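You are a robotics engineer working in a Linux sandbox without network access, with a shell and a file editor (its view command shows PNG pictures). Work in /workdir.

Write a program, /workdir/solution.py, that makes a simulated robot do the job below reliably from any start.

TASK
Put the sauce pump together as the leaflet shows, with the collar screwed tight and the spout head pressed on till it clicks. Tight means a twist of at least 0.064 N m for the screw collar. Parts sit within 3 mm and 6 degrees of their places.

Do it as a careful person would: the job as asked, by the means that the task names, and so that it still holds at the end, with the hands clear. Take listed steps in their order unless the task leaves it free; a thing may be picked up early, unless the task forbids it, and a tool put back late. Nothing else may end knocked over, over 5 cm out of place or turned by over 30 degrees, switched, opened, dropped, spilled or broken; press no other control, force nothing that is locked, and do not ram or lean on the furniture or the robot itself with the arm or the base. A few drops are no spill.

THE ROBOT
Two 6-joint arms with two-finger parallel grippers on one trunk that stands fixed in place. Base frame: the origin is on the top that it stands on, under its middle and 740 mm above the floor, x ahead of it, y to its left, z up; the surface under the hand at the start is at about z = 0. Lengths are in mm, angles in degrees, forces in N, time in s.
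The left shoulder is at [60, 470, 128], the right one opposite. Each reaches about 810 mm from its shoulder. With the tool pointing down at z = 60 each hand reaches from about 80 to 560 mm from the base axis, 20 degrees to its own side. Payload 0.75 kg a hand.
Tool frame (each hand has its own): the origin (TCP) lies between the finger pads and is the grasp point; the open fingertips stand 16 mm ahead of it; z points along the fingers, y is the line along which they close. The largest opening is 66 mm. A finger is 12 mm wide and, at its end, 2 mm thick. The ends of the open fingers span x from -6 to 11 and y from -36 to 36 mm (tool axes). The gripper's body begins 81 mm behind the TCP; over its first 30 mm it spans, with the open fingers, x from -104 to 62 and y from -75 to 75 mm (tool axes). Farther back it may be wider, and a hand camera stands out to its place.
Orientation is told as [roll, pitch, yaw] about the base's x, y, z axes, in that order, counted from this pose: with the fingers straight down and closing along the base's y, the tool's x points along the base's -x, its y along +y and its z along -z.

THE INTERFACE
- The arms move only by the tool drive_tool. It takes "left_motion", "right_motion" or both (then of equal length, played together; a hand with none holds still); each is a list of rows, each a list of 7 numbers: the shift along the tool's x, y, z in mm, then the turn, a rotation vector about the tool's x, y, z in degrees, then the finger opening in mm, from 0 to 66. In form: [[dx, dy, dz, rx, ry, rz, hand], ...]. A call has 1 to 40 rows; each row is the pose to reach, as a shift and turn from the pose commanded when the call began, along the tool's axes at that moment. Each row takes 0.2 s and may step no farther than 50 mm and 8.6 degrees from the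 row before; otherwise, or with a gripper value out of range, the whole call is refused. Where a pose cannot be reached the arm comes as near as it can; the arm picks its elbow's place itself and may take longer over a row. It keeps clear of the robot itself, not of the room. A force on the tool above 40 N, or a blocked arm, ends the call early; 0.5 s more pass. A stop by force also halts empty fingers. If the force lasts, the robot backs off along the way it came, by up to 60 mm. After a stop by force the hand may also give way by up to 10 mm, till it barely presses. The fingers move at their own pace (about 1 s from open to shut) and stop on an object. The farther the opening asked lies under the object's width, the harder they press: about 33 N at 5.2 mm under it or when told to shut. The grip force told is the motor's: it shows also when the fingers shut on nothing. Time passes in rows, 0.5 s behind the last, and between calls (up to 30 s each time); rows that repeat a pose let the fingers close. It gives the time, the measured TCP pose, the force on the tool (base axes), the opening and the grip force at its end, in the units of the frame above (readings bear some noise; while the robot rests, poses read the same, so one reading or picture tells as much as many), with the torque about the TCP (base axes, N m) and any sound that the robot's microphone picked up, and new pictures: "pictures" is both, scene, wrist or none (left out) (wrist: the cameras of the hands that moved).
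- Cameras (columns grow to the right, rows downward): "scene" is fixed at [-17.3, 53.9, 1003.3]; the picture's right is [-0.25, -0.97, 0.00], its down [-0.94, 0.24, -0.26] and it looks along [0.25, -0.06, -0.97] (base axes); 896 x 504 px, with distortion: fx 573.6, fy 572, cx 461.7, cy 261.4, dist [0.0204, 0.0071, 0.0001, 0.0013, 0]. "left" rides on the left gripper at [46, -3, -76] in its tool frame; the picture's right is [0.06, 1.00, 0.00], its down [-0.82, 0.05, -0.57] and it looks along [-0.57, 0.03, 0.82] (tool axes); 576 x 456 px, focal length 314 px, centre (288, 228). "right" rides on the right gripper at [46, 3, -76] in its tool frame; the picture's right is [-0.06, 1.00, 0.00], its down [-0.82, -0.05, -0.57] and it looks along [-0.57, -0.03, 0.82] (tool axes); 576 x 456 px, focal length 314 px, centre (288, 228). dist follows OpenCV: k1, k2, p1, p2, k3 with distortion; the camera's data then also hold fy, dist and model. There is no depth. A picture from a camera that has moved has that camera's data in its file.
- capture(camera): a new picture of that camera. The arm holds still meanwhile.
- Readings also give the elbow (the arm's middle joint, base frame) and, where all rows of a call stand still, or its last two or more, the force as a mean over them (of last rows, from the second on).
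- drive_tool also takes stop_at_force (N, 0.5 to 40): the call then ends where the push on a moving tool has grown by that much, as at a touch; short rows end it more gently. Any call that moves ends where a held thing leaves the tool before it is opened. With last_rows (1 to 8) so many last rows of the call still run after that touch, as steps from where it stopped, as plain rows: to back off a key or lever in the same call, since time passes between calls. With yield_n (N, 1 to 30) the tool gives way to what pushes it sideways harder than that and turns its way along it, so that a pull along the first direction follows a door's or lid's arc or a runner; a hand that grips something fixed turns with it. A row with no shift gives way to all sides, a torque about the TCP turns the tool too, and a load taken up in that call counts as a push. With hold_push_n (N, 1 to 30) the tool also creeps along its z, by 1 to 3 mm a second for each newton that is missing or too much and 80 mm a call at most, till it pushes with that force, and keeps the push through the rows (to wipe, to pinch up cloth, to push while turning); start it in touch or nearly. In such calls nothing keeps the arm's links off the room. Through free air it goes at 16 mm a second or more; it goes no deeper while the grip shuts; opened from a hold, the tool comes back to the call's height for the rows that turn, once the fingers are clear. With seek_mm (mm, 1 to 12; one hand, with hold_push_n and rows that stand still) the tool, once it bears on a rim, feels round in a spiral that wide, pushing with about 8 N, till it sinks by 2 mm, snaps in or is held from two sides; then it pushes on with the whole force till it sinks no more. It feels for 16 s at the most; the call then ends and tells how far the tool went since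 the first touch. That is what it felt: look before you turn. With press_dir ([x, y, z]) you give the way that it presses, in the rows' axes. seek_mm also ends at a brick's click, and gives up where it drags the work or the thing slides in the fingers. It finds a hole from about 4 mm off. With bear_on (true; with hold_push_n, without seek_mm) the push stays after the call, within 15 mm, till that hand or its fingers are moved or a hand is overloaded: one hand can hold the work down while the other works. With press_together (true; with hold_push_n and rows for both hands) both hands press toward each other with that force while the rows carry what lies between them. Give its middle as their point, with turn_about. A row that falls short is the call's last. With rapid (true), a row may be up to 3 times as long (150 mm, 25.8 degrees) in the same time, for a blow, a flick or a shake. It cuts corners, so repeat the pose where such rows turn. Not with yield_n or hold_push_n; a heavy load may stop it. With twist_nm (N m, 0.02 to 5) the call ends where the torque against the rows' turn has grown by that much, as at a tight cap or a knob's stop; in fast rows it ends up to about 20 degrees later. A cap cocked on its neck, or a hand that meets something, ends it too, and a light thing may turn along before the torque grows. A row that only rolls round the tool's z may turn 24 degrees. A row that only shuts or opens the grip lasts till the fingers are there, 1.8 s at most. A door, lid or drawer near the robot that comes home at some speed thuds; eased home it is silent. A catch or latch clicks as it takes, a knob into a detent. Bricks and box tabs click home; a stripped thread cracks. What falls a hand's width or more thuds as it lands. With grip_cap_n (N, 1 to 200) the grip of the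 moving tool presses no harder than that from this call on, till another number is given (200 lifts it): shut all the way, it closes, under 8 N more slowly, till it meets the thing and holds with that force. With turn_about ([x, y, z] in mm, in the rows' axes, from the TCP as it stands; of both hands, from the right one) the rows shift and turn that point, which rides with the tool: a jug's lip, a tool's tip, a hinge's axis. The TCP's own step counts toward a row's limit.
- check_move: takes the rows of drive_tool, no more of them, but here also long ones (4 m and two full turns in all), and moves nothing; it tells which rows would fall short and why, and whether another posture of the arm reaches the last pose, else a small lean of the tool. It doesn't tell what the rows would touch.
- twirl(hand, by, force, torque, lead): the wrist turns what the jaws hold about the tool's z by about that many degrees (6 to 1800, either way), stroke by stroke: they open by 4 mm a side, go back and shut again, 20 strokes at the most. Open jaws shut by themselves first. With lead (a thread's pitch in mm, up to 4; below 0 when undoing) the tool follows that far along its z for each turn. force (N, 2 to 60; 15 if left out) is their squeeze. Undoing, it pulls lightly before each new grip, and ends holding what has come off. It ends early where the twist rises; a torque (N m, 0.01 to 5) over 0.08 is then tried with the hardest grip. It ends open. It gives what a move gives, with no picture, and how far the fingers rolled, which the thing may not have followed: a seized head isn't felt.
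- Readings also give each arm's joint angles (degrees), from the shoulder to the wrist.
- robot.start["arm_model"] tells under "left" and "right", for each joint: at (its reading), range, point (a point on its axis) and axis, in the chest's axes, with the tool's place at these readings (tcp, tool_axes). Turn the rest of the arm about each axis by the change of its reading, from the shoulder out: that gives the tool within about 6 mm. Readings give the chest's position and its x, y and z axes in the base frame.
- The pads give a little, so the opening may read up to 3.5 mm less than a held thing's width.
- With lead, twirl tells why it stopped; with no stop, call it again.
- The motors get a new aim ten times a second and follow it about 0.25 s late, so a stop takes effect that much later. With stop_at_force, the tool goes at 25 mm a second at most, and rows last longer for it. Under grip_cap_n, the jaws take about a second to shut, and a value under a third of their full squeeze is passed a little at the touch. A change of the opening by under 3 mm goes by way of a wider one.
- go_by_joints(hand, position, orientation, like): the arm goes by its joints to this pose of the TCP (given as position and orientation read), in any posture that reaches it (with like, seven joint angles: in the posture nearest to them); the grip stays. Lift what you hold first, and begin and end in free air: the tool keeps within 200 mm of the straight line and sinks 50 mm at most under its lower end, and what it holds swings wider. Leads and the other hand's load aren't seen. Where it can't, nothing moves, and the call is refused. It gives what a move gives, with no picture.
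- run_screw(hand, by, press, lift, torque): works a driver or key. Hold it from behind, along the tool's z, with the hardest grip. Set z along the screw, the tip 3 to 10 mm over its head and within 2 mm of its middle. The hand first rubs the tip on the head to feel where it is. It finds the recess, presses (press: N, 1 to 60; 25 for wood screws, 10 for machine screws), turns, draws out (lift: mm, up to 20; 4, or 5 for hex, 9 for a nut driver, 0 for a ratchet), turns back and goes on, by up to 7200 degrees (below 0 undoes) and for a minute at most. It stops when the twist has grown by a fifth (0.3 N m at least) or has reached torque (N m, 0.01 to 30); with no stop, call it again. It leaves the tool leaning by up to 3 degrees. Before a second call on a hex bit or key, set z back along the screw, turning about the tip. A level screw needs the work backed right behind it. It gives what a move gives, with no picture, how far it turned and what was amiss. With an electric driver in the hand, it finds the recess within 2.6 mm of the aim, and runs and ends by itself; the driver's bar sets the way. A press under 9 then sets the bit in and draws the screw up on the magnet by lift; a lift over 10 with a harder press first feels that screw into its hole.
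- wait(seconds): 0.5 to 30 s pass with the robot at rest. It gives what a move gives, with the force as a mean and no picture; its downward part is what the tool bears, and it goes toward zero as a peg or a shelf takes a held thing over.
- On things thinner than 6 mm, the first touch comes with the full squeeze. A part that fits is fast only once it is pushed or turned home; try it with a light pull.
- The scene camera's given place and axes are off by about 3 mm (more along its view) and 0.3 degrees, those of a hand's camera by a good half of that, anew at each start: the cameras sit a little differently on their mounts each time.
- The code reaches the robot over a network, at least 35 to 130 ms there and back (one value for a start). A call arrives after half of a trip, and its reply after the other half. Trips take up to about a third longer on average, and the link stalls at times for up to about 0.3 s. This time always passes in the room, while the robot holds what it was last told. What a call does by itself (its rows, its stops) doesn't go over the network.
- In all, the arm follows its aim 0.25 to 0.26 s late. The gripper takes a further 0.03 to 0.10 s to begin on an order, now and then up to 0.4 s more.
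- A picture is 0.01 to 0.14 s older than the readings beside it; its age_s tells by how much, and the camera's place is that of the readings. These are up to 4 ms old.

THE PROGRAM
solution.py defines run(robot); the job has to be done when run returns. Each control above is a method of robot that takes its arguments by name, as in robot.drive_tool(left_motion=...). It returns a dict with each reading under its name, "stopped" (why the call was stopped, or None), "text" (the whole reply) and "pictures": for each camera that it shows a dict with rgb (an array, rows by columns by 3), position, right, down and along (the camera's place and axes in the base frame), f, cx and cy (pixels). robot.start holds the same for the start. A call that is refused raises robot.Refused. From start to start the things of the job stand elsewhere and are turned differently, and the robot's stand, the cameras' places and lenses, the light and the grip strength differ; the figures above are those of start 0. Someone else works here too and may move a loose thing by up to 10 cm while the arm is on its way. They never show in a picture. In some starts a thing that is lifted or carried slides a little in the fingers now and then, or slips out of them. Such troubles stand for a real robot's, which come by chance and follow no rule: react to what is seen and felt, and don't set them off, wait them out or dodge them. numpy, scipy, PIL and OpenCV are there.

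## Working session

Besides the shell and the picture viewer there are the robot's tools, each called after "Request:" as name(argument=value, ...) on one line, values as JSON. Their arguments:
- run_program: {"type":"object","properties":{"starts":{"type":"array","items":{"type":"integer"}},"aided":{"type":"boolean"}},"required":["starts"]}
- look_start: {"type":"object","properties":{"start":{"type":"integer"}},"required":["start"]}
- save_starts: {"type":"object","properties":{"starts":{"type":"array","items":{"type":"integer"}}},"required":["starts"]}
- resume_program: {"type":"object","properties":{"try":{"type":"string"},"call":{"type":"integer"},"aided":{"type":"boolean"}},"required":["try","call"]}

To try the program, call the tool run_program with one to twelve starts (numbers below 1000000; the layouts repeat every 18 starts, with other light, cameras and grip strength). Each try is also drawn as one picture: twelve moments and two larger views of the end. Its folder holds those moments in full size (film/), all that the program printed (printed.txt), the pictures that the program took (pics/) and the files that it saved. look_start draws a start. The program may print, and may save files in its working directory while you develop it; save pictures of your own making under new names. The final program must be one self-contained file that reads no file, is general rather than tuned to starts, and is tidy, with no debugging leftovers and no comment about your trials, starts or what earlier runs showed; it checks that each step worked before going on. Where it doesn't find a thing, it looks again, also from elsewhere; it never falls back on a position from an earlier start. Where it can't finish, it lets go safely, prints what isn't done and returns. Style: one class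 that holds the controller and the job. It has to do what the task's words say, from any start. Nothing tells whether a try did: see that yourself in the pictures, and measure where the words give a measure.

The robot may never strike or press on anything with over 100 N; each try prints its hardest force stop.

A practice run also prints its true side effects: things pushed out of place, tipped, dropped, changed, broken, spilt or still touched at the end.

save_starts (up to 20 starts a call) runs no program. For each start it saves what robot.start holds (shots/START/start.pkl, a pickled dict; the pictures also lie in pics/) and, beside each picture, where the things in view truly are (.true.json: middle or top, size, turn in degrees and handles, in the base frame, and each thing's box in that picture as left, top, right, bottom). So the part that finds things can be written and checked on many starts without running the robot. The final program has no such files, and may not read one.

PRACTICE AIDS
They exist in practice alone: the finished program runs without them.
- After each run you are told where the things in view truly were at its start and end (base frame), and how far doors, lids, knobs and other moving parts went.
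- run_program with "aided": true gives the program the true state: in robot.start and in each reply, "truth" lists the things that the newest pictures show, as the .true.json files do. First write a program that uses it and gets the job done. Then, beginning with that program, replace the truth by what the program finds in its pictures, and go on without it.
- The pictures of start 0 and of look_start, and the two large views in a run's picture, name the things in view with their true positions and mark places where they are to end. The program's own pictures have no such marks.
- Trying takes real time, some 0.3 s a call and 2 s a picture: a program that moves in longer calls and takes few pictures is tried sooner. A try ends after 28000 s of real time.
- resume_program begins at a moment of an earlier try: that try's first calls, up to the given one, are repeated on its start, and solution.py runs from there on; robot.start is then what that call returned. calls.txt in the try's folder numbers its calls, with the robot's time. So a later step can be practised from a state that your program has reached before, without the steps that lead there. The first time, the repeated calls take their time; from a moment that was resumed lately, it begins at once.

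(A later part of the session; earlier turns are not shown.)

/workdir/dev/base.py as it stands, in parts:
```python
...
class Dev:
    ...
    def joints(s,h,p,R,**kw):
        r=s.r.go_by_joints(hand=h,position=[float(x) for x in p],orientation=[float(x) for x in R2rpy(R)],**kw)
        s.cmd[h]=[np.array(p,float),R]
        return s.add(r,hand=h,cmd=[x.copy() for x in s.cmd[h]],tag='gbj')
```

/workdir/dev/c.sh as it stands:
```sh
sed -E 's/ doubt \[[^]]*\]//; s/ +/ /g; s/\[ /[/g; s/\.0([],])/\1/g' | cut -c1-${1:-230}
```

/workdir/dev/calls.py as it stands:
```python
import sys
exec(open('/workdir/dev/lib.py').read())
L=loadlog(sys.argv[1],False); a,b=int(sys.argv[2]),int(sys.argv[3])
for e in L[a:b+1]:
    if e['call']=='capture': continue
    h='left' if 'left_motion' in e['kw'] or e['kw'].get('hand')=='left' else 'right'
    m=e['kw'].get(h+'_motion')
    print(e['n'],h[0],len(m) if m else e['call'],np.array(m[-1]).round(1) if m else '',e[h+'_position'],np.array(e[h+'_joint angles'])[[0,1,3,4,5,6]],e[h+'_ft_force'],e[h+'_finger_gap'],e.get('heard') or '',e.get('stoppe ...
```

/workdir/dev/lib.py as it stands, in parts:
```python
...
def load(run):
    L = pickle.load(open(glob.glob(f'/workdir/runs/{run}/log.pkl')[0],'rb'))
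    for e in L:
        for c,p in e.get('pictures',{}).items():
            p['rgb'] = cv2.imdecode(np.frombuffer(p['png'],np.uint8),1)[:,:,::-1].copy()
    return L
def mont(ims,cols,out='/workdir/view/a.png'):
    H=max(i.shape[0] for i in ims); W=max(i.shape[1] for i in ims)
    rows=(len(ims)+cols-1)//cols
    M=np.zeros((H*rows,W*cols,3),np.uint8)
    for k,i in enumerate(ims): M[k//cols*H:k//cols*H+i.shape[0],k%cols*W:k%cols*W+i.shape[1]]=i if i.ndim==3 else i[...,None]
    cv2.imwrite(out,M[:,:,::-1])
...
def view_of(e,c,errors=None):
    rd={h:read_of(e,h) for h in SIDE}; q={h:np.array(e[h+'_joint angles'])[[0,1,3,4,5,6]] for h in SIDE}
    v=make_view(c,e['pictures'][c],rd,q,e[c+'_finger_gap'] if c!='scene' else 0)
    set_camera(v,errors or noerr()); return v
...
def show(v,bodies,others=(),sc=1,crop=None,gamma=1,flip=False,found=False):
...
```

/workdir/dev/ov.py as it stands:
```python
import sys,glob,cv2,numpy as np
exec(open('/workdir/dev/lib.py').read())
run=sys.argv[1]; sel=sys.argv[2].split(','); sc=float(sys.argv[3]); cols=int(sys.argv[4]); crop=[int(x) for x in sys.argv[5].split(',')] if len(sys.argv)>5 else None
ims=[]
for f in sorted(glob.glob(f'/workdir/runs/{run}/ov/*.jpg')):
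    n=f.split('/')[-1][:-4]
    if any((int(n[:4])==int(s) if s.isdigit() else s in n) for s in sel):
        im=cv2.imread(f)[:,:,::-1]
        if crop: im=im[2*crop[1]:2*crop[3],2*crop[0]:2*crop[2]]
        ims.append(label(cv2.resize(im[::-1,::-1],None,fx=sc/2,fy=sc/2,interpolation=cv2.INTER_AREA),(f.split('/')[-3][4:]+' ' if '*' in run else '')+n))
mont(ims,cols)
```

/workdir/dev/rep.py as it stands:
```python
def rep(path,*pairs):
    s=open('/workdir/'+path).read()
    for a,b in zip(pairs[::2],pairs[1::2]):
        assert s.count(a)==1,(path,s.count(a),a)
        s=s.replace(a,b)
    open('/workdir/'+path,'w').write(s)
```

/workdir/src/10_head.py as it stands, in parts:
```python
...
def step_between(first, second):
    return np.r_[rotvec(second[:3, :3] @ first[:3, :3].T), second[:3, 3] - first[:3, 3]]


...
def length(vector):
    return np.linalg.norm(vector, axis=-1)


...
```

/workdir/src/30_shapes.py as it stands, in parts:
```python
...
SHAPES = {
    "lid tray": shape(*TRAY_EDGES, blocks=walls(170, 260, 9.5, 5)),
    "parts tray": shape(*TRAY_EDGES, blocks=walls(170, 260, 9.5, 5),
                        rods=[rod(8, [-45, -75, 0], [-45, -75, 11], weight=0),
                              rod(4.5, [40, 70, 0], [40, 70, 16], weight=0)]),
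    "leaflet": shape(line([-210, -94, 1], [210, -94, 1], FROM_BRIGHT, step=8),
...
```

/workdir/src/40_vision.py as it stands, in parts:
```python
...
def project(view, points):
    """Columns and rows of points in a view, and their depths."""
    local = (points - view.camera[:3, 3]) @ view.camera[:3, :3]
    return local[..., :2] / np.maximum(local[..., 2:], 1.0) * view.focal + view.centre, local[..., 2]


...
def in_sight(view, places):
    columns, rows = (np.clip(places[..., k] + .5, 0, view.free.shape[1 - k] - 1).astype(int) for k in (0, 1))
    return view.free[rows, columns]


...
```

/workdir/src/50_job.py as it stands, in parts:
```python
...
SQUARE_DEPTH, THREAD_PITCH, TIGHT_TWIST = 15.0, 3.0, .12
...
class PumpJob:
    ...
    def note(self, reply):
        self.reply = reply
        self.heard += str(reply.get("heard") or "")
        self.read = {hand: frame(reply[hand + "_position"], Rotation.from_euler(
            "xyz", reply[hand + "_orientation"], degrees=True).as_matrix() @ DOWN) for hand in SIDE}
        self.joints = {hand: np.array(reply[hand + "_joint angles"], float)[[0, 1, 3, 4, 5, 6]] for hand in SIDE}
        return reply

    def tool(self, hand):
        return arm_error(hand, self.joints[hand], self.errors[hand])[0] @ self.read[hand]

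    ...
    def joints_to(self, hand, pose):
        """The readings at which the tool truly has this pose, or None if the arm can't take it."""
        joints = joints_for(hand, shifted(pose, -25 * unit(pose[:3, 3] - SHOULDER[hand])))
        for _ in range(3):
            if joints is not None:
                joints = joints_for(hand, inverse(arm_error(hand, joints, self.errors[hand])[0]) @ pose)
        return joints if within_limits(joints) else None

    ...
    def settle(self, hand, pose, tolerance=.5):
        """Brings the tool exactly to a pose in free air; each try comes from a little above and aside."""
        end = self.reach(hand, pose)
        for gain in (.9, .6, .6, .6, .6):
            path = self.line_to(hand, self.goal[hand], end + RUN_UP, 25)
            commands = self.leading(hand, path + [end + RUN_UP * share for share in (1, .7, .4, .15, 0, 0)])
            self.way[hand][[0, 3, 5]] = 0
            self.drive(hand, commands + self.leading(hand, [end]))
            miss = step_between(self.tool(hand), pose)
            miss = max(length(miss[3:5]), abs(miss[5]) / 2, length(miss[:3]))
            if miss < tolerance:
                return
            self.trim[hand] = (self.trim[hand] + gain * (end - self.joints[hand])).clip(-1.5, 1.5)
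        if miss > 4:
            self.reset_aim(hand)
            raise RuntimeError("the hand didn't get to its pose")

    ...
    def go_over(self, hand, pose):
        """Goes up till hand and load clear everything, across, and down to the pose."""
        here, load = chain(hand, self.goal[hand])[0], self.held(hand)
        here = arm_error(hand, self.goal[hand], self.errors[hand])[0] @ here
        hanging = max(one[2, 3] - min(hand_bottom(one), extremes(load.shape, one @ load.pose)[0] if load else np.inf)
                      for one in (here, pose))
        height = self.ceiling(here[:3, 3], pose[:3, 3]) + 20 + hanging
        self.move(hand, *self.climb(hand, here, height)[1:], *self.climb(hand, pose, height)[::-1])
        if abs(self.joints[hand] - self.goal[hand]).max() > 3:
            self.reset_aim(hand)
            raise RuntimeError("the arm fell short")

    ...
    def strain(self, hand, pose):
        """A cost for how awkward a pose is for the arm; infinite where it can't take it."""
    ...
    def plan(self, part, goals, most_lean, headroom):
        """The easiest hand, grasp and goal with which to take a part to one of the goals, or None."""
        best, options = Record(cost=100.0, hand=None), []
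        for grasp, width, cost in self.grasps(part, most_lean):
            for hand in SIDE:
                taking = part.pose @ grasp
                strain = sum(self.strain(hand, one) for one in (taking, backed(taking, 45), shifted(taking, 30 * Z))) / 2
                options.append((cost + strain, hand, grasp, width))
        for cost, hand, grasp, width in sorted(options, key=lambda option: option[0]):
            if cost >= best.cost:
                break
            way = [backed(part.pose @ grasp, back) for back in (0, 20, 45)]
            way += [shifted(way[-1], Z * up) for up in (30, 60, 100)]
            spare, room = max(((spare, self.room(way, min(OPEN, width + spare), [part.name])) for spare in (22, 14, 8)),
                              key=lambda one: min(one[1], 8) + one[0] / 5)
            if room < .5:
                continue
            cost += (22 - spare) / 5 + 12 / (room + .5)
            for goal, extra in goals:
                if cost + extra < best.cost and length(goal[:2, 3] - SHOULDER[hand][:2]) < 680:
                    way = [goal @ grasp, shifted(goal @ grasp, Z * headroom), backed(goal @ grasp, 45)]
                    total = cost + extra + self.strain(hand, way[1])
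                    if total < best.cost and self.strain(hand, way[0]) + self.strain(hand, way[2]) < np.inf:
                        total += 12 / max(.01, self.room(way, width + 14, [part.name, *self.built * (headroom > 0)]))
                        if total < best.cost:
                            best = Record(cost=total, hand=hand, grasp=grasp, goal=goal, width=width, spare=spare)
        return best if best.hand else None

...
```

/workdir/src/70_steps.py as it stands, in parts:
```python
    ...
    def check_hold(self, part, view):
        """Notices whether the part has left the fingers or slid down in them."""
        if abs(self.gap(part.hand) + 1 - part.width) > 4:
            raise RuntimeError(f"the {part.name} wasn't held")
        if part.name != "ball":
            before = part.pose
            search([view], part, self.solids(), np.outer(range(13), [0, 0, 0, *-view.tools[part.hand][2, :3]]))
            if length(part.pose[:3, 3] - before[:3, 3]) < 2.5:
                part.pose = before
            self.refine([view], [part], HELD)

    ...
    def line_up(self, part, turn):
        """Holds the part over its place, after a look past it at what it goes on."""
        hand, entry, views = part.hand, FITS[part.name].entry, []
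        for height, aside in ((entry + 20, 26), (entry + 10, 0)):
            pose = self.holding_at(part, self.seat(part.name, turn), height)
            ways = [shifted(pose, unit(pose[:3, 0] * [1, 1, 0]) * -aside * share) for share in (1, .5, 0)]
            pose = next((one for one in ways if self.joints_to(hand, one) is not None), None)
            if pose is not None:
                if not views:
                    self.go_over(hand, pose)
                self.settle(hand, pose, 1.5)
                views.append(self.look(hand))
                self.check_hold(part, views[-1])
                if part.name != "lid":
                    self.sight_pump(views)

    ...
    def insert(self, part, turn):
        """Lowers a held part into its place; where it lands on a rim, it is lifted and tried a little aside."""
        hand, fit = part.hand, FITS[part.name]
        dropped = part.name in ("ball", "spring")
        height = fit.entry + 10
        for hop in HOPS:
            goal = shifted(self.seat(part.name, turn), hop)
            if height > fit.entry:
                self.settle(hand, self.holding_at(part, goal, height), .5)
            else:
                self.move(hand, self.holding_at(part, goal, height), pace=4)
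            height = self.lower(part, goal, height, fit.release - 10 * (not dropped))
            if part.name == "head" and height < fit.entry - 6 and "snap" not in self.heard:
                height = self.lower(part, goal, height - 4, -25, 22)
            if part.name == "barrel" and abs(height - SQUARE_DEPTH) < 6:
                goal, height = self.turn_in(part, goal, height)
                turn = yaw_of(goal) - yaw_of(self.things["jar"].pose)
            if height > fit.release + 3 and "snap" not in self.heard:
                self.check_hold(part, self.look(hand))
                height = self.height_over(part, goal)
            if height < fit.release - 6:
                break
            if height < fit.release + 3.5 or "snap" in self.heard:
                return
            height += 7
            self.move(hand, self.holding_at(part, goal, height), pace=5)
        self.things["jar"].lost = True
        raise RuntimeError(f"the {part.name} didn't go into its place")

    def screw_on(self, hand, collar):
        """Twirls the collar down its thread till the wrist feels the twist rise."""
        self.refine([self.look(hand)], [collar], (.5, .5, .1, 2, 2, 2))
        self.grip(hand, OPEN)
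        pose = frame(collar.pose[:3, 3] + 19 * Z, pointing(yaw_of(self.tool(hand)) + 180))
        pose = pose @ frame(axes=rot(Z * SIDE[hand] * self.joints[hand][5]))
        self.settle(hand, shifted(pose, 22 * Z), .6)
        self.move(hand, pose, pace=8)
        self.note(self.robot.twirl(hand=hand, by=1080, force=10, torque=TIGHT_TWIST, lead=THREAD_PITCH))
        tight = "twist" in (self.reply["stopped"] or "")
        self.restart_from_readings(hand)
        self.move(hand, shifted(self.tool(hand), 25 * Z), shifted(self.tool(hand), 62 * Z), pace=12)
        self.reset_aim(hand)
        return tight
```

Request:
run_program(starts=[2,3,5,6,8,9], aided=true)

```text
start 2: the program ran to its end; ended at 876 s after 444 calls; force stops 0; side effects: none; picture: runs/020_start2/film.png
truly, at the start (base frame, mm): sauce jar middle [298.0, 61.0, 43.0], turned 0.0 degrees; pump lid middle [273.0, 268.0, 19.0], turned 6.0 degrees; pump barrel middle [225.0, -194.0, 55.0], turned -130.0 degrees; valve ball middle [379.0, -315.0, 8.0], turned 74.0 degrees; pump spring middle [431.0, -242.0, 18.0], turned -178.0 degrees; plunger middle [-33.0, -139.0, 43.0], turned 51.0 degrees; screw collar middle [234.0, -318.0, 9.0], turned -28.0 degrees; spout head middle [393.0, -98.0, 17.0], turned 15.0 degrees; teal t-shirt middle [332.0, 533.0, 44.0], its own corners (two of the hem, then the upper outer ends) [[238.0, 525.0, 3.0], [342.0, 551.0, 2.0], [251.0, 404.0, 12.0], [263.0, 592.0, 1.0]], the middle of its top edge [442.0, 501.0, 5.0], 12% lying open; green lid tray middle [271.0, 285.0, 5.0], turned -94.0 degrees; green parts tray middle [250.0, -170.0, 8.0], turned -90.0 degrees; glass cloth middle [527.0, -307.0, 27.0], its own corners [[489.0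, -350.0, 1.0], [498.0, -436.0, 6.0], [562.0, -335.0, 1.0], [472.0, -190.0, 11.0]], 17% lying open
truly, at the end (base frame, mm): sauce jar middle [298.0, 62.0, 43.0], turned 0.0 degrees; pump lid middle [297.0, 63.0, 92.0], turned 0.0 degrees; pump barrel middle [298.0, 63.0, 75.0], turned 178.0 degrees; plunger middle [298.0, 62.0, 131.0], turned -66.0 degrees; screw collar middle [298.0, 63.0, 124.0], turned -169.0 degrees; spout head middle [297.0, 35.0, 177.0], turned -1.0 degrees; teal t-shirt middle [332.0, 533.0, 44.0], its own corners (two of the hem, then the upper outer ends) [[238.0, 525.0, 3.0], [342.0, 551.0, 2.0], [251.0, 404.0, 12.0], [263.0, 592.0, 1.0]], the middle of its top edge [442.0, 501.0, 5.0], 12% lying open; green lid tray middle [271.0, 285.0, 5.0], turned -94.0 degrees; glass cloth middle [527.0, -307.0, 27.0], its own corners [[489.0, -350.0, 1.0], [498.0, -436.0, 6.0], [562.0, -335.0, 1.0], [472.0, -190.0, 11.0]], 17% lying open; green parts tray middle [250.0, -170.0, 8.0], turned -90.0 degrees
lid@77.0 barrel@24.0 ball@24.0 spring@113.0 plunger@88.0 collar@115.0 head@159.0

start 3: the program ran to its end; ended at 239 s after 131 calls; force stops 0; side effects: sp ball is still touched; picture: runs/020_start3/film.png
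truly, at the start (base frame, mm): sauce jar middle [182.0, 89.0, 43.0], turned -102.0 degrees; pump lid middle [192.0, 311.0, 19.0], turned 3.0 degrees; pump barrel middle [340.0, 164.0, 51.0], turned -132.0 degrees; valve ball middle [123.0, -110.0, 12.0], turned 91.0 degrees; pump spring middle [280.0, -61.0, 22.0], turned 167.0 degrees; plunger middle [342.0, -211.0, 43.0], turned 116.0 degrees; screw collar middle [205.0, -244.0, 9.0], turned -140.0 degrees; spout head middle [317.0, 44.0, 17.0], turned -130.0 degrees; sauce pump leaflet middle [502.0, 118.0, 133.0], turned -87.0 degrees; green parts tray middle [200.0, -120.0, 8.0], turned -90.0 degrees; glass cloth middle [477.0, -257.0, 27.0], its own corners [[439.0, -300.0, 1.0], [448.0, -386.0, 6.0], [512.0, -285.0, 1.0], [422.0, -140.0, 11.0]], 17% lying open; green lid tray middle [192.0, 311.0, 5.0], turned -87.0 degrees
truly, at the end (base frame, mm): sauce jar middle [182.0, 89.0, 43.0], turned -102.0 degrees; pump lid middle [183.0, 88.0, 92.0], turned -103.0 degrees; pump barrel middle [183.0, 88.0, 75.0], turned -103.0 degrees; valve ball middle [192.0, 113.0, 155.0], turned 74.0 degrees; pump spring middle [280.0, -61.0, 22.0], turned 167.0 degrees; plunger middle [342.0, -211.0, 43.0], turned 116.0 degrees; screw collar middle [205.0, -244.0, 9.0], turned -140.0 degrees; spout head middle [317.0, 44.0, 17.0], turned -130.0 degrees; green lid tray middle [192.0, 311.0, 5.0], turned -87.0 degrees; teal t-shirt middle [282.0, 583.0, 44.0], its own corners (two of the hem, then the upper outer ends) [[188.0, 575.0, 3.0], [292.0, 601.0, 2.0], [201.0, 454.0, 12.0], [213.0, 642.0, 1.0]], the middle of its top edge [392.0, 551.0, 5.0], 12% lying open; green parts tray middle [200.0, -120.0, 8.0], turned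 -90.0 degrees; sauce pump leaflet middle [502.0, 118.0, 133.0], turned -87.0 degrees
lid@77.0 barrel@24.0 [ball: the arm fell short] | END holding

start 5: the program ran to its end; ended at 835 s after 422 calls; force stops 0; side effects: none; picture: runs/020_start5/film.png
truly, at the start (base frame, mm): sauce jar middle [292.0, 97.0, 43.0], turned 7.0 degrees; pump lid middle [273.0, 322.0, 19.0], turned 1.0 degrees; pump barrel middle [457.0, -119.0, 51.0], turned 19.0 degrees; valve ball middle [114.0, -221.0, 8.0], turned -177.0 degrees; pump spring middle [395.0, -139.0, 22.0], turned 116.0 degrees; plunger middle [430.0, 56.0, 43.0], turned -103.0 degrees; screw collar middle [442.0, -258.0, 9.0], turned 53.0 degrees; spout head middle [220.0, -80.0, 21.0], turned -178.0 degrees; sauce pump leaflet middle [600.0, 100.0, 133.0], turned -90.0 degrees; green parts tray middle [300.0, -120.0, 8.0], turned -90.0 degrees; green lid tray middle [273.0, 322.0, 5.0], turned -89.0 degrees; glass cloth middle [578.0, -256.0, 27.0], its own corners [[540.0, -300.0, 1.0], [548.0, -385.0, 6.0], [612.0, -285.0, 1.0], [522.0, -140.0, 11.0]], 17% lying open
truly, at the end (base frame, mm): sauce jar middle [292.0, 97.0, 43.0], turned 7.0 degrees; pump lid middle [293.0, 97.0, 92.0], turned 7.0 degrees; pump barrel middle [294.0, 96.0, 75.0], turned 7.0 degrees; plunger middle [293.0, 96.0, 131.0], turned -149.0 degrees; screw collar middle [294.0, 96.0, 122.0], turned 133.0 degrees; spout head middle [296.0, 69.0, 176.0], turned 7.0 degrees; teal t-shirt middle [382.0, 583.0, 44.0], its own corners (two of the hem, then the upper outer ends) [[288.0, 575.0, 3.0], [392.0, 601.0, 2.0], [301.0, 454.0, 12.0], [313.0, 642.0, 1.0]], the middle of its top edge [492.0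, 551.0, 5.0], 12% lying open; green lid tray middle [273.0, 322.0, 5.0], turned -89.0 degrees; detergent capsule middle [121.0, -722.0, 296.0], turned 180.0 degrees; box of nitrile gloves middle [480.0, -800.0, 241.0], turned 90.0 degrees; glass cloth middle [578.0, -256.0, 27.0], its own corners [[540.0, -300.0, 1.0], [548.0, -385.0, 6.0], [612.0, -285.0, 1.0], [522.0, -140.0, 11.0]], 17% lying open; green parts tray middle [300.0, -120.0, 8.0], turned -90.0 degrees; detergent capsule middle [-33.0, -722.0, 296.0], turned -179.0 degrees
lid@77.0 barrel@24.0 ball@26.0 [spring: the spring wasn't where it had been] spring@52.0 plunger@88.0 collar@114.0 head@159.0

start 6: the program ran to its end; ended at 690 s after 379 calls; force stops 0; side effects: sp head is still touched; picture: runs/020_start6/film.png
truly, at the start (base frame, mm): sauce jar middle [366.0, 140.0, 43.0], turned -175.0 degrees; pump lid middle [291.0, 324.0, 19.0], turned 172.0 degrees; pump barrel middle [478.0, -222.0, 51.0], turned 112.0 degrees; valve ball middle [362.0, -204.0, 18.0], turned -176.0 degrees; pump spring middle [121.0, 127.0, 18.0], turned 18.0 degrees; plunger middle [211.0, 146.0, 43.0], turned -89.0 degrees; screw collar middle [385.0, 5.0, 9.0], turned -52.0 degrees; spout head middle [114.0, -172.0, 17.0], turned -6.0 degrees; green parts tray middle [300.0, -120.0, 8.0], turned -90.0 degrees; green lid tray middle [315.0, 327.0, 5.0], turned -89.0 degrees; sauce pump leaflet middle [600.0, 100.0, 133.0], turned -90.0 degrees; glass cloth middle [578.0, -256.0, 27.0], its own corners [[540.0, -300.0, 1.0], [548.0, -385.0, 6.0], [612.0, -285.0, 1.0], [522.0, -140.0, 11.0]], 17% lying open
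truly, at the end (base frame, mm): sauce jar middle [366.0, 139.0, 43.0], turned -175.0 degrees; pump lid middle [367.0, 140.0, 92.0], turned -175.0 degrees; pump barrel middle [367.0, 140.0, 75.0], turned -178.0 degrees; pump spring middle [368.0, 140.0, 70.0], turned 53.0 degrees; plunger middle [242.0, -6.0, 10.0], turned -60.0 degrees; screw collar middle [367.0, 140.0, 125.0], turned -53.0 degrees; spout head middle [362.0, 161.0, 151.0], turned -174.0 degrees; sauce pump leaflet middle [600.0, 100.0, 133.0], turned -90.0 degrees; green lid tray middle [315.0, 327.0, 5.0], turned -89.0 degrees; green parts tray middle [300.0, -120.0, 8.0], turned -90.0 degrees; detergent capsule middle [121.0, -722.0, 296.0], turned 180.0 degrees; box of nitrile gloves middle [480.0, -800.0, 241.0], turned 90.0 degrees; glass cloth middle [578.0, -256.0, 27.0], its own corners [[540.0, -300.0, 1.0], [548.0, -385.0, 6.0], [612.0, -285.0, 1.0], [522.0, -140.0, 11.0]], 17% lying open; detergent capsule middle [-33.0, -722.0, 296.0], turned -179.0 degrees
lid@77.0 barrel@24.0 ball@27.0 spring@115.0 plunger@-8.0 collar@116.0 [head: the head didn't go into its place] | END jar jar:[366.0, 139.0, 43.0] z[0.0, 85.0] yaw-175.0 tilt0

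start 8: the program ran to its end; ended at 619 s after 323 calls; force stops 0; side effects: sp piston is still touched; picture: runs/020_start8/film.png
truly, at the start (base frame, mm): sauce jar middle [348.0, 77.0, 43.0], turned 161.0 degrees; pump lid middle [322.0, 321.0, 19.0], turned -2.0 degrees; pump barrel middle [313.0, -132.0, 55.0], turned -57.0 degrees; valve ball middle [246.0, 242.0, 18.0], turned -80.0 degrees; pump spring middle [83.0, -73.0, 18.0], turned -18.0 degrees; plunger middle [323.0, -268.0, 43.0], turned -174.0 degrees; screw collar middle [493.0, -170.0, 9.0], turned -103.0 degrees; spout head middle [159.0, -202.0, 17.0], turned -179.0 degrees; sauce pump leaflet middle [600.0, 100.0, 133.0], turned -90.0 degrees; green parts tray middle [300.0, -120.0, 8.0], turned -90.0 degrees; green lid tray middle [322.0, 321.0, 5.0], turned -92.0 degrees; glass cloth middle [578.0, -256.0, 27.0], its own corners [[540.0, -300.0, 1.0], [548.0, -385.0, 6.0], [612.0, -285.0, 1.0], [522.0, -140.0, 11.0]], 17% lying open
truly, at the end (base frame, mm): sauce jar middle [348.0, 77.0, 43.0], turned 161.0 degrees; pump lid middle [348.0, 76.0, 92.0], turned -19.0 degrees; pump barrel middle [349.0, 75.0, 75.0], turned -110.0 degrees; pump spring middle [355.0, 78.0, 137.0], turned 51.0 degrees; plunger middle [339.0, 81.0, 145.0], turned -165.0 degrees; screw collar middle [493.0, -170.0, 9.0], turned -103.0 degrees; spout head middle [159.0, -202.0, 17.0], turned -179.0 degrees; green parts tray middle [300.0, -120.0, 8.0], turned -90.0 degrees; sauce pump leaflet middle [600.0, 100.0, 133.0], turned -90.0 degrees; green lid tray middle [322.0, 321.0, 5.0], turned -92.0 degrees; box of nitrile gloves middle [480.0, -800.0, 241.0], turned 90.0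 degrees; glass cloth middle [578.0, -256.0, 27.0], its own corners [[540.0, -300.0, 1.0], [548.0, -385.0, 6.0], [612.0, -285.0, 1.0], [522.0, -140.0, 11.0]], 17% lying open
lid@77.0 barrel@24.0 ball@28.0 [spring: the spring wasn't where it had been] spring@116.0 [plunger: the plunger didn't go into its place] | END jar jar:[348.0, 77.0, 43.0] z[0.0, 85.0] yaw161.0 tilt0

start 9: the program ran to its end; ended at 667 s after 375 calls; force stops 0; side effects: sp collar is still touched; picture: runs/020_start9/film.png
truly, at the start (base frame, mm): sauce jar middle [317.0, 17.0, 43.0], turned 138.0 degrees; pump lid middle [227.0, 232.0, 19.0], turned 3.0 degrees; pump barrel middle [361.0, -181.0, 55.0], turned -131.0 degrees; valve ball middle [144.0, -137.0, 18.0], turned 37.0 degrees; pump spring middle [242.0, -121.0, 18.0], turned -119.0 degrees; plunger middle [178.0, -261.0, 47.0], turned -144.0 degrees; screw collar middle [69.0, -328.0, 9.0], turned 146.0 degrees; spout head middle [359.0, -327.0, 17.0], turned -174.0 degrees; teal t-shirt middle [332.0, 483.0, 44.0], its own corners (two of the hem, then the upper outer ends) [[238.0, 475.0, 3.0], [342.0, 501.0, 2.0], [251.0, 354.0, 12.0], [263.0, 542.0, 1.0]], the middle of its top edge [442.0, 451.0, 5.0], 12% lying open; green parts tray middle [250.0, -220.0, 8.0], turned -90.0 degrees; glass cloth middle [528.0, -356.0, 27.0], its own corners [[490.0, -400.0, 1.0], [498.0, -485.0, 6.0], [562.0, -385.0, 1.0], [472.0, -240.0, 11.0]], 17% lying open; green lid tray middle [227.0, 232.0, 5.0], turned -87.0 degrees
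truly, at the end (base frame, mm): sauce jar middle [317.0, 17.0, 43.0], turned 138.0 degrees; pump lid middle [318.0, 18.0, 92.0], turned -42.0 degrees; pump barrel middle [318.0, 19.0, 75.0], turned -131.0 degrees; pump spring middle [324.0, 23.0, 137.0], turned -172.0 degrees; plunger middle [176.0, -125.0, 10.0], turned -96.0 degrees; screw collar middle [322.0, 19.0, 174.0], turned 79.0 degrees; spout head middle [359.0, -327.0, 17.0], turned -174.0 degrees; sauce pump leaflet middle [560.0, 3.0, 133.0], turned -89.0 degrees; green lid tray middle [227.0, 232.0, 5.0], turned -87.0 degrees; green parts tray middle [250.0, -220.0, 8.0], turned -90.0 degrees; glass cloth middle [528.0, -356.0, 27.0], its own corners [[490.0, -400.0, 1.0], [498.0, -485.0, 6.0], [562.0, -385.0, 1.0], [472.0, -240.0, 11.0]], 17% lying open; detergent capsule middle [71.0, -822.0, 296.0], turned 180.0 degrees
lid@77.0 barrel@24.0 ball@26.0 spring@113.0 plunger@-11.0 [collar: the collar didn't go into its place] | END jar jar:[317.0, 17.0, 43.0] z[0.0, 85.0] yaw138.0 tilt0
```

```bash
cd /workdir; for r in runs/020_*; do echo $r; grep "SETB\|turn_in\|>> [^c]\|seated\|screw_on\|refound" $r/dev.txt | bash dev/c.sh 150; done
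```

```text
runs/020_start2
58 seated lid [0.3 -0.5 0.5]
139 seated barrel [-0. -0.7 1.6]
283 seated plunger [-0.3 0.3 1.2]
359 screw_on collar by [0.3 0.3 -0. 0.2 -0.1 -0.2] m0.48 s98 at [298. 63.1 120. ] yaw-60 tilt0.2 collar:[299, 64, 128] z[119, 136] yaw-60.0 tilt0
367 >> twirl fingers rolled: 471.0 | strokes: 6
369 screw_on False
370 seated collar [-1. -0.7 -0.6]
436 >> drive_tool heard: snap
443 seated head [2.3 -2.6 -2. ]
runs/020_start3
64 seated lid [0.1 -1.3 0.7]
115 seated barrel [0.8 0.1 1.6]
131 SETBACK ball the arm fell short ball:[192, 113, 155] z[146, 164] yaw74.0 tilt4
runs/020_start5
60 seated lid [0.1 -0.7 0.7]
130 seated barrel [1.1 -1.3 1.2]
188 >> drive_tool heard: thud
222 SETBACK spring the spring wasn't where it had been spring:[87, -96, 18] z[0, 36] yaw120.0 tilt0
229 refound spring:[87, -96, 18] z[0, 36] yaw120.0 tilt0
308 seated plunger [-0.4 -0.6 0.8]
376 screw_on collar by [0.4 0.3 0. -0.4 0.6 0.3] m0.54 s96 at [289. 95.6 120.3] yaw97 tilt0.2 collar:[291, 96, 128] z[119, 136] yaw97.0 tilt0
380 >> twirl fingers rolled: 690.0 | strokes: 5
382 screw_on False
383 seated collar [1.4 -0.7 -3.1]
414 >> drive_tool heard: snap
421 seated head [1. -0.2 -2.8]
runs/020_start6
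60 seated lid [0.3 -0.5 0.7]
134 seated barrel [1.3 -3.5 0.8]
287 seated plunger [-1.6 -3.3 -4.1]
334 screw_on collar by [0.6 0.1 -0. -1.1 2.4 -0.9] m0.49 s94 at [366.2 139.2 119.6] yaw-54 tilt1.2 collar:[367, 141, 128] z[119, 136] yaw-68.0 tilt0
338 >> twirl fingers rolled: 351.0 | strokes: 4
340 screw_on False
341 seated collar [0.3 0. 3.8]
379 SETBACK head the head didn't go into its place head:[362, 161, 151] z[134, 167] yaw-174.0 tilt0
runs/020_start8
63 seated lid [0.2 -0.2 1.1]
149 seated barrel [1.1 -2.5 0.8]
178 >> drive_tool heard: thud
192 SETBACK spring the spring wasn't where it had been spring:[14, -132, 18] z[0, 36] yaw-18.0 tilt0
199 refound spring:[14, -132, 18] z[0, 36] yaw-18.0 tilt0
323 SETBACK plunger the plunger didn't go into its place plunger:[339, 81, 145] z[101, 189] yaw-165.0 tilt41
runs/020_start9
62 seated lid [-0.1 -0.6 0.8]
114 seated barrel [0.1 0.9 1.4]
227 seated plunger [-0.1 2.5 -7.1]
375 SETBACK collar the collar didn't go into its place collar:[322, 19, 174] z[165, 184] yaw79.0 tilt2
```

```bash
cd /workdir; for r in 2 5 6 8 9; do grep -B9 "DONE spring" runs/020_start$r/dev.txt | grep "spring" | grep -v sight | bash dev/c.sh 170; done; python dev/calls.py 020_start3 128 131 | bash dev/c.sh; grep "plan ball" runs/020_start3/dev.txt; python dev/ov.py '020_*' peek_spring,peek_ball 1.3 5 190,0,400,220
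```

```text
186 check_hold spring by [0.5 -0.3 -0.2 -0.1 0.3 -0.2] m0.39 s46 at [427.4 -242. 29. ] yaw-178 tilt0.7 in [7.2 0.3 34.1] spring:[431, -241, 47] z[29, 65] yaw179.0 tilt0
190 check_hold spring by [-0.3 0.3 0.1 -0.1 0. 0.3] m0.29 s49 at [295.8 59.6 137.3] yaw-150 tilt0.6 in [8.7 0.2 42.2] spring:[299, 61, 165] z[146, 183] yaw-153.0 tilt1
196 check_hold spring by [-0.2 0.1 0.1 -0.6 0. -0.3] m0.28 s49 at [297.2 60.2 133.3] yaw-151 tilt0.1 in [9.2 0.3 46.8] spring:[300, 61, 165] z[147, 184] yaw-154.0 tilt1
208 lower spring from 84.0 to 58.6 off [-0.7 0.7] F[6.3 15.8 3.1] gap23.2
215 DONE spring:[297, 56, 136] z[113, 160] yaw-162.0 tilt25 
242 check_hold spring by [0.5 1.8 -0. 0.2 0.3 1.5] m0.35 s47 at [84.4 -97.7 28.1] yaw120 tilt2.0 in [3.1 0.3 37.4] spring:[87, -97, 47] z[29, 65] yaw120.0 tilt0
246 check_hold spring by [-0.2 -0.8 -0. -0.5 0.1 -0.9] m0.33 s47 at [303.9 74. 149.2] yaw157 tilt0.7 in [2.6 0.3 36.5] spring:[306, 74, 167] z[149, 186] yaw156.0 tilt2
248 check_hold spring by [-0.2 -0.5 0. -0.1 0.1 -0.3] m0.34 s47 at [288.9 95.2 138.7] yaw157 tilt0.6 in [2.5 0.4 36.2] spring:[291, 96, 157] z[139, 175] yaw157.0 tilt1
260 lower spring from 84.0 to 59.4 off [-0.5 -0.2] F[-0.6 0.5 2.2] gap23.4
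266 DONE spring:[291, 97, 70] z[52, 88] yaw161.0 tilt0 
205 check_hold spring by [-0.6 -0.1 -0. -0.1 0.2 0.2] m0.34 s46 at [119.2 124.5 27.9] yaw18 tilt0.8 in [3.2 0.2 37.9] spring:[121, 127, 48] z[30, 66] yaw18.0 tilt0
209 check_hold spring by [0.9 0.1 0. 0.1 0. 0.8] m0.35 s55 at [379.8 116.3 134.9] yaw65 tilt1.0 in [3.2 0.4 50.7] spring:[381, 118, 169] z[151, 187] yaw60.0 tilt1
211 check_hold spring by [0.1 0.5 0. 0.3 -0.3 0.9] m0.34 s62 at [364.6 136.9 135.5] yaw65 tilt0.3 in [3.5 0. 55.7] spring:[366, 138, 175] z[156, 193] yaw60.0 tilt1
219 lower spring from 84.0 to 61.3 off [-0.5 -1.1] F[1.2 -0.9 4.1] gap23.2
225 DONE spring:[370, 144, 137] z[115, 159] yaw60.0 tilt32 
213 check_hold spring by [0.4 0.2 -0.2 0.1 0.1 0.2] m0.35 s46 at [5.6 -131.5 16.7] yaw-18 tilt1.2 in [10.5 0.2 47.7] spring:[9, -128, 45] z[27, 63] yaw-15.0 tilt1
217 check_hold spring by [0.1 -0.5 -0. 0.3 0.1 0.1] m0.39 s53 at [358.3 52.8 145.7] yaw41 tilt0.8 in [11.9 0.2 52.6] spring:[358, 57, 179] z[160, 197] yaw44.0 tilt1
219 check_hold spring by [0. 0. -0. 0.6 -0. 0.1] m0.36 s58 at [347.1 76.9 135.8] yaw41 tilt0.2 in [13.2 0.1 55.7] spring:[346, 80, 172] z[154, 190] yaw44.0 tilt1
231 lower spring from 84.0 to 60.4 off [-0.8 -0.5] F[1.1 -1.1 3.3] gap22.9
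237 DONE spring:[353, 71, 137] z[116, 159] yaw44.0 tilt42 
162 check_hold spring by [0.3 -0. -0.1 0.2 -0.2 -0.2] m0.40 s44 at [238.9 -119.6 30.3] yaw-119 tilt0.3 in [11.3 -0.2 34.9] spring:[239, -120, 49] z[31, 67] yaw-120.0 tilt
166 check_hold spring by [0.4 -1.3 -0.2 0.2 -0.1 -0.7] m0.42 s54 at [334.3 35.6 138.6] yaw-162 tilt1.6 in [13.9 -0.4 45. ] spring:[333, 35, 167] z[149, 185] yaw-163.0 til
169 check_hold spring by [0.1 -0. -0. 0.4 -0.1 0.5] m0.36 s57 at [319.1 17.5 136.3] yaw-162 tilt0.5 in [14.9 -0.5 48.4] spring:[319, 18, 169] z[150, 187] yaw-163.0 tilt1
178 lower spring from 84.0 to 58.0 off [-0.6 -0.6] F[6. 11.9 1.6] gap23.1
185 DONE spring:[321, 20, 136] z[113, 158] yaw-164.0 tilt22 
128 r 6 [-17.4 6.3 -41.1 -0.3 -1.7 -0.5 0. ] [116.2, -101, 54.9] [81.5 3.2 123. -0.6 37.9 1.3] [0.3, 1.5, -4.2] 14.3 
129 r 1 [0. 0. 0. 0. 0. 0. 0.] [116.2, -100.8, 55.1] [81.5 3.2 123. -0.6 37.9 1.3] [1, 1.4, -4.9] 14.3 
130 r 25 [-246.2 -41.3 -33.9 4.3 1.5 15.7 0. ] [190.5, 118.9, 166.2] [78.6 47.2 29.1 -3.2 88.9 13.4] [-3.5, -15.7, -3.7] 14.3 
131 r go_by_joints [190.4, 117.9, 165] [78.6 49.1 25.7 -3.2 91.6 13.4] [-1.8, -13.1, -4.1] 14.3 
117 plan ball right 2.4 22 [ 81.   7. 126.  -2.  32.   5.] [183.  88. 130.] t1.2
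```

View /workdir/view/a.png

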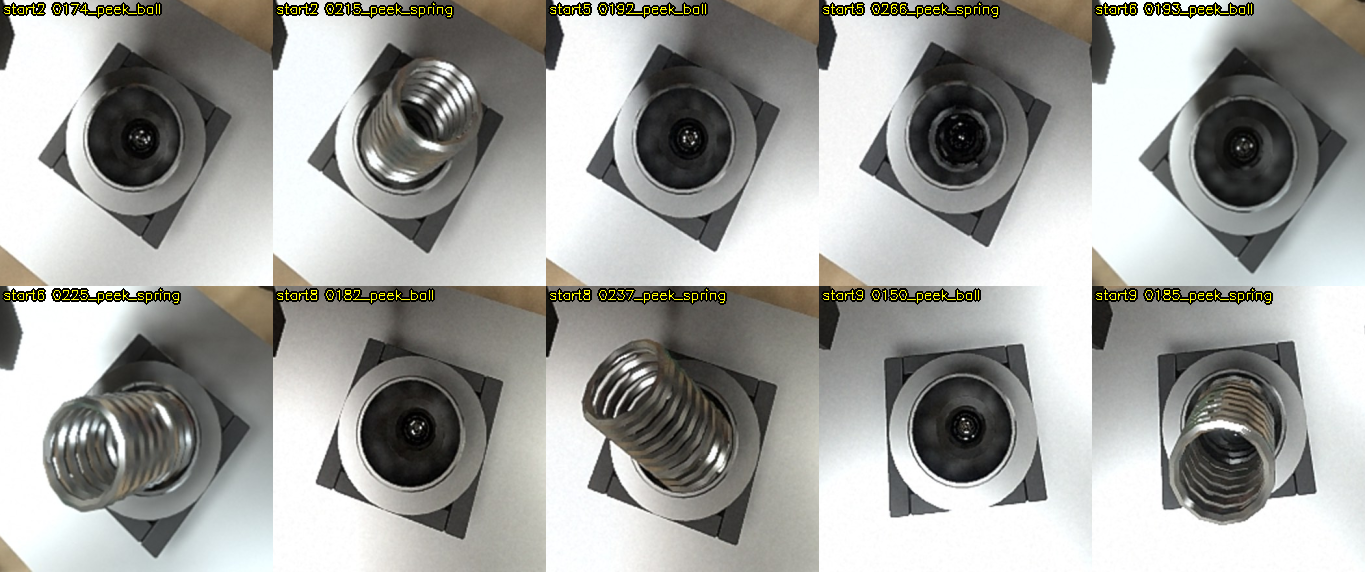

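```bash
cd /workdir; python - <<'E'
exec(open('dev/rep.py').read())
rep('src/70_steps.py','if part.name != "ball":','if part.name not in ("ball", "spring"):',
'''        self.note(self.robot.twirl(hand=hand, by=1080, force=10, torque=TIGHT_TWIST, lead=THREAD_PITCH))
        tight = "twist" in (self.reply["stopped"] or "")
''','''        rolled = 0.0
        while rolled < 1300 and not (rolled and self.reply["stopped"]):
            self.note(self.robot.twirl(hand=hand, by=720, force=10, torque=TIGHT_TWIST, lead=THREAD_PITCH))
            rolled += max(90.0, self.reply["fingers rolled"])
        tight = "twist" in (self.reply["stopped"] or "")
''','next((one for one in ways if self.joints_to(hand, one) is not None), None)','next((one for one in ways if self.strain(hand, one) < np.inf), None)',
'((entry + 20, 26), (entry + 10, 0))','((entry + 22, 26), (entry + 14, 0))','height = fit.entry + 10','height = fit.entry + 12')
rep('src/50_job.py','''        if abs(self.joints[hand] - self.goal[hand]).max() > 3:
''','''        miss = step_between(self.tool(hand), pose)
        if length(miss[:3]) > 5 or length(miss[3:]) > 16:
''','total = cost + extra + self.strain(hand, way[1])','total = cost + extra + self.strain(hand, way[1]) * (3 if headroom else 1)')
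E
cat > dev/data.py <<'E'
exec(open('/workdir/dev/lib.py').read())
for _f in sorted(glob.glob('/workdir/src/5*.py')): exec(compile(open(_f).read()+''.join(open(g).read() for g in sorted(glob.glob('/workdir/src/[6-8]*.py'))),'job','exec'))
def survey_data(run):
    d,t=pickle.load(open(glob.glob(f'/workdir/runs/{run}/ck_cal.pkl')[0],'rb'))
    n=[int(l.split()[0]) for l in open(glob.glob(f'/workdir/runs/{run}/dev.txt')[0]) if 'CHECKPOINT cal' in l][0]
    f=open(glob.glob(f'/workdir/runs/{run}/log.pkl')[0],'rb'); V=[]; last=None
    for k in range(n+1):
        e=pickle.load(f)
        if 'left_position' in e: last=e
        for c,p in e['pictures'].items():
            if k==0: continue
            p['rgb']=cv2.imdecode(np.frombuffer(p['png'],np.uint8),1)[:,:,::-1].copy(); V.append(view_of({**last,'pictures':e['pictures']},c,d['errors']))
    for b in d['things'].values(): b.shape=SHAPES[b.name]; b.lost=False
    return Record(views=V,errors=d['errors'],things=d['things'],truth=t,run=run)
RUNS=['010_start0','012_start1','020_start2','020_start3','012_start4','020_start5','020_start6','012_start7','020_start8','020_start9','012_start16']
E
python - <<'E'
exec(open('/workdir/dev/data.py').read())
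ims=[]
for r in ['010_start0','020_start2','020_start6','020_start8','020_start9','012_start16']:
    D=survey_data(r)
    for n in ('barrel','ball','spring','plunger','collar','head'):
        c=np.array(D.truth[n]['centre'],float); vs=[v for v in D.views if in_sight(v,project(v,c)[0]) and project(v,c)[1]>50]
        print(n,len(vs),end='; ')
        for v in (vs[:1]+vs[-2:]+vs*3)[:3]:
            ims.append(show(v,[],crop=(c,120 if n in('barrel','plunger','head') else 60),sc=.7 if n in('barrel','plunger','head') else 1.4))
    print()
mont(ims,18)
E
```

```text
barrel 4; ball 3; spring 7; plunger 1; collar 6; head 8; 
barrel 8; ball 5; spring 6; plunger 1; collar 4; head 9; 
barrel 4; ball 6; spring 3; plunger 6; collar 10; head 1; 
barrel 7; ball 3; spring 4; plunger 4; collar 6; head 3; 
barrel 7; ball 5; spring 6; plunger 6; collar 1; head 6; 
barrel 4; ball 7; spring 6; plunger 6; collar 2; head 7; 
```

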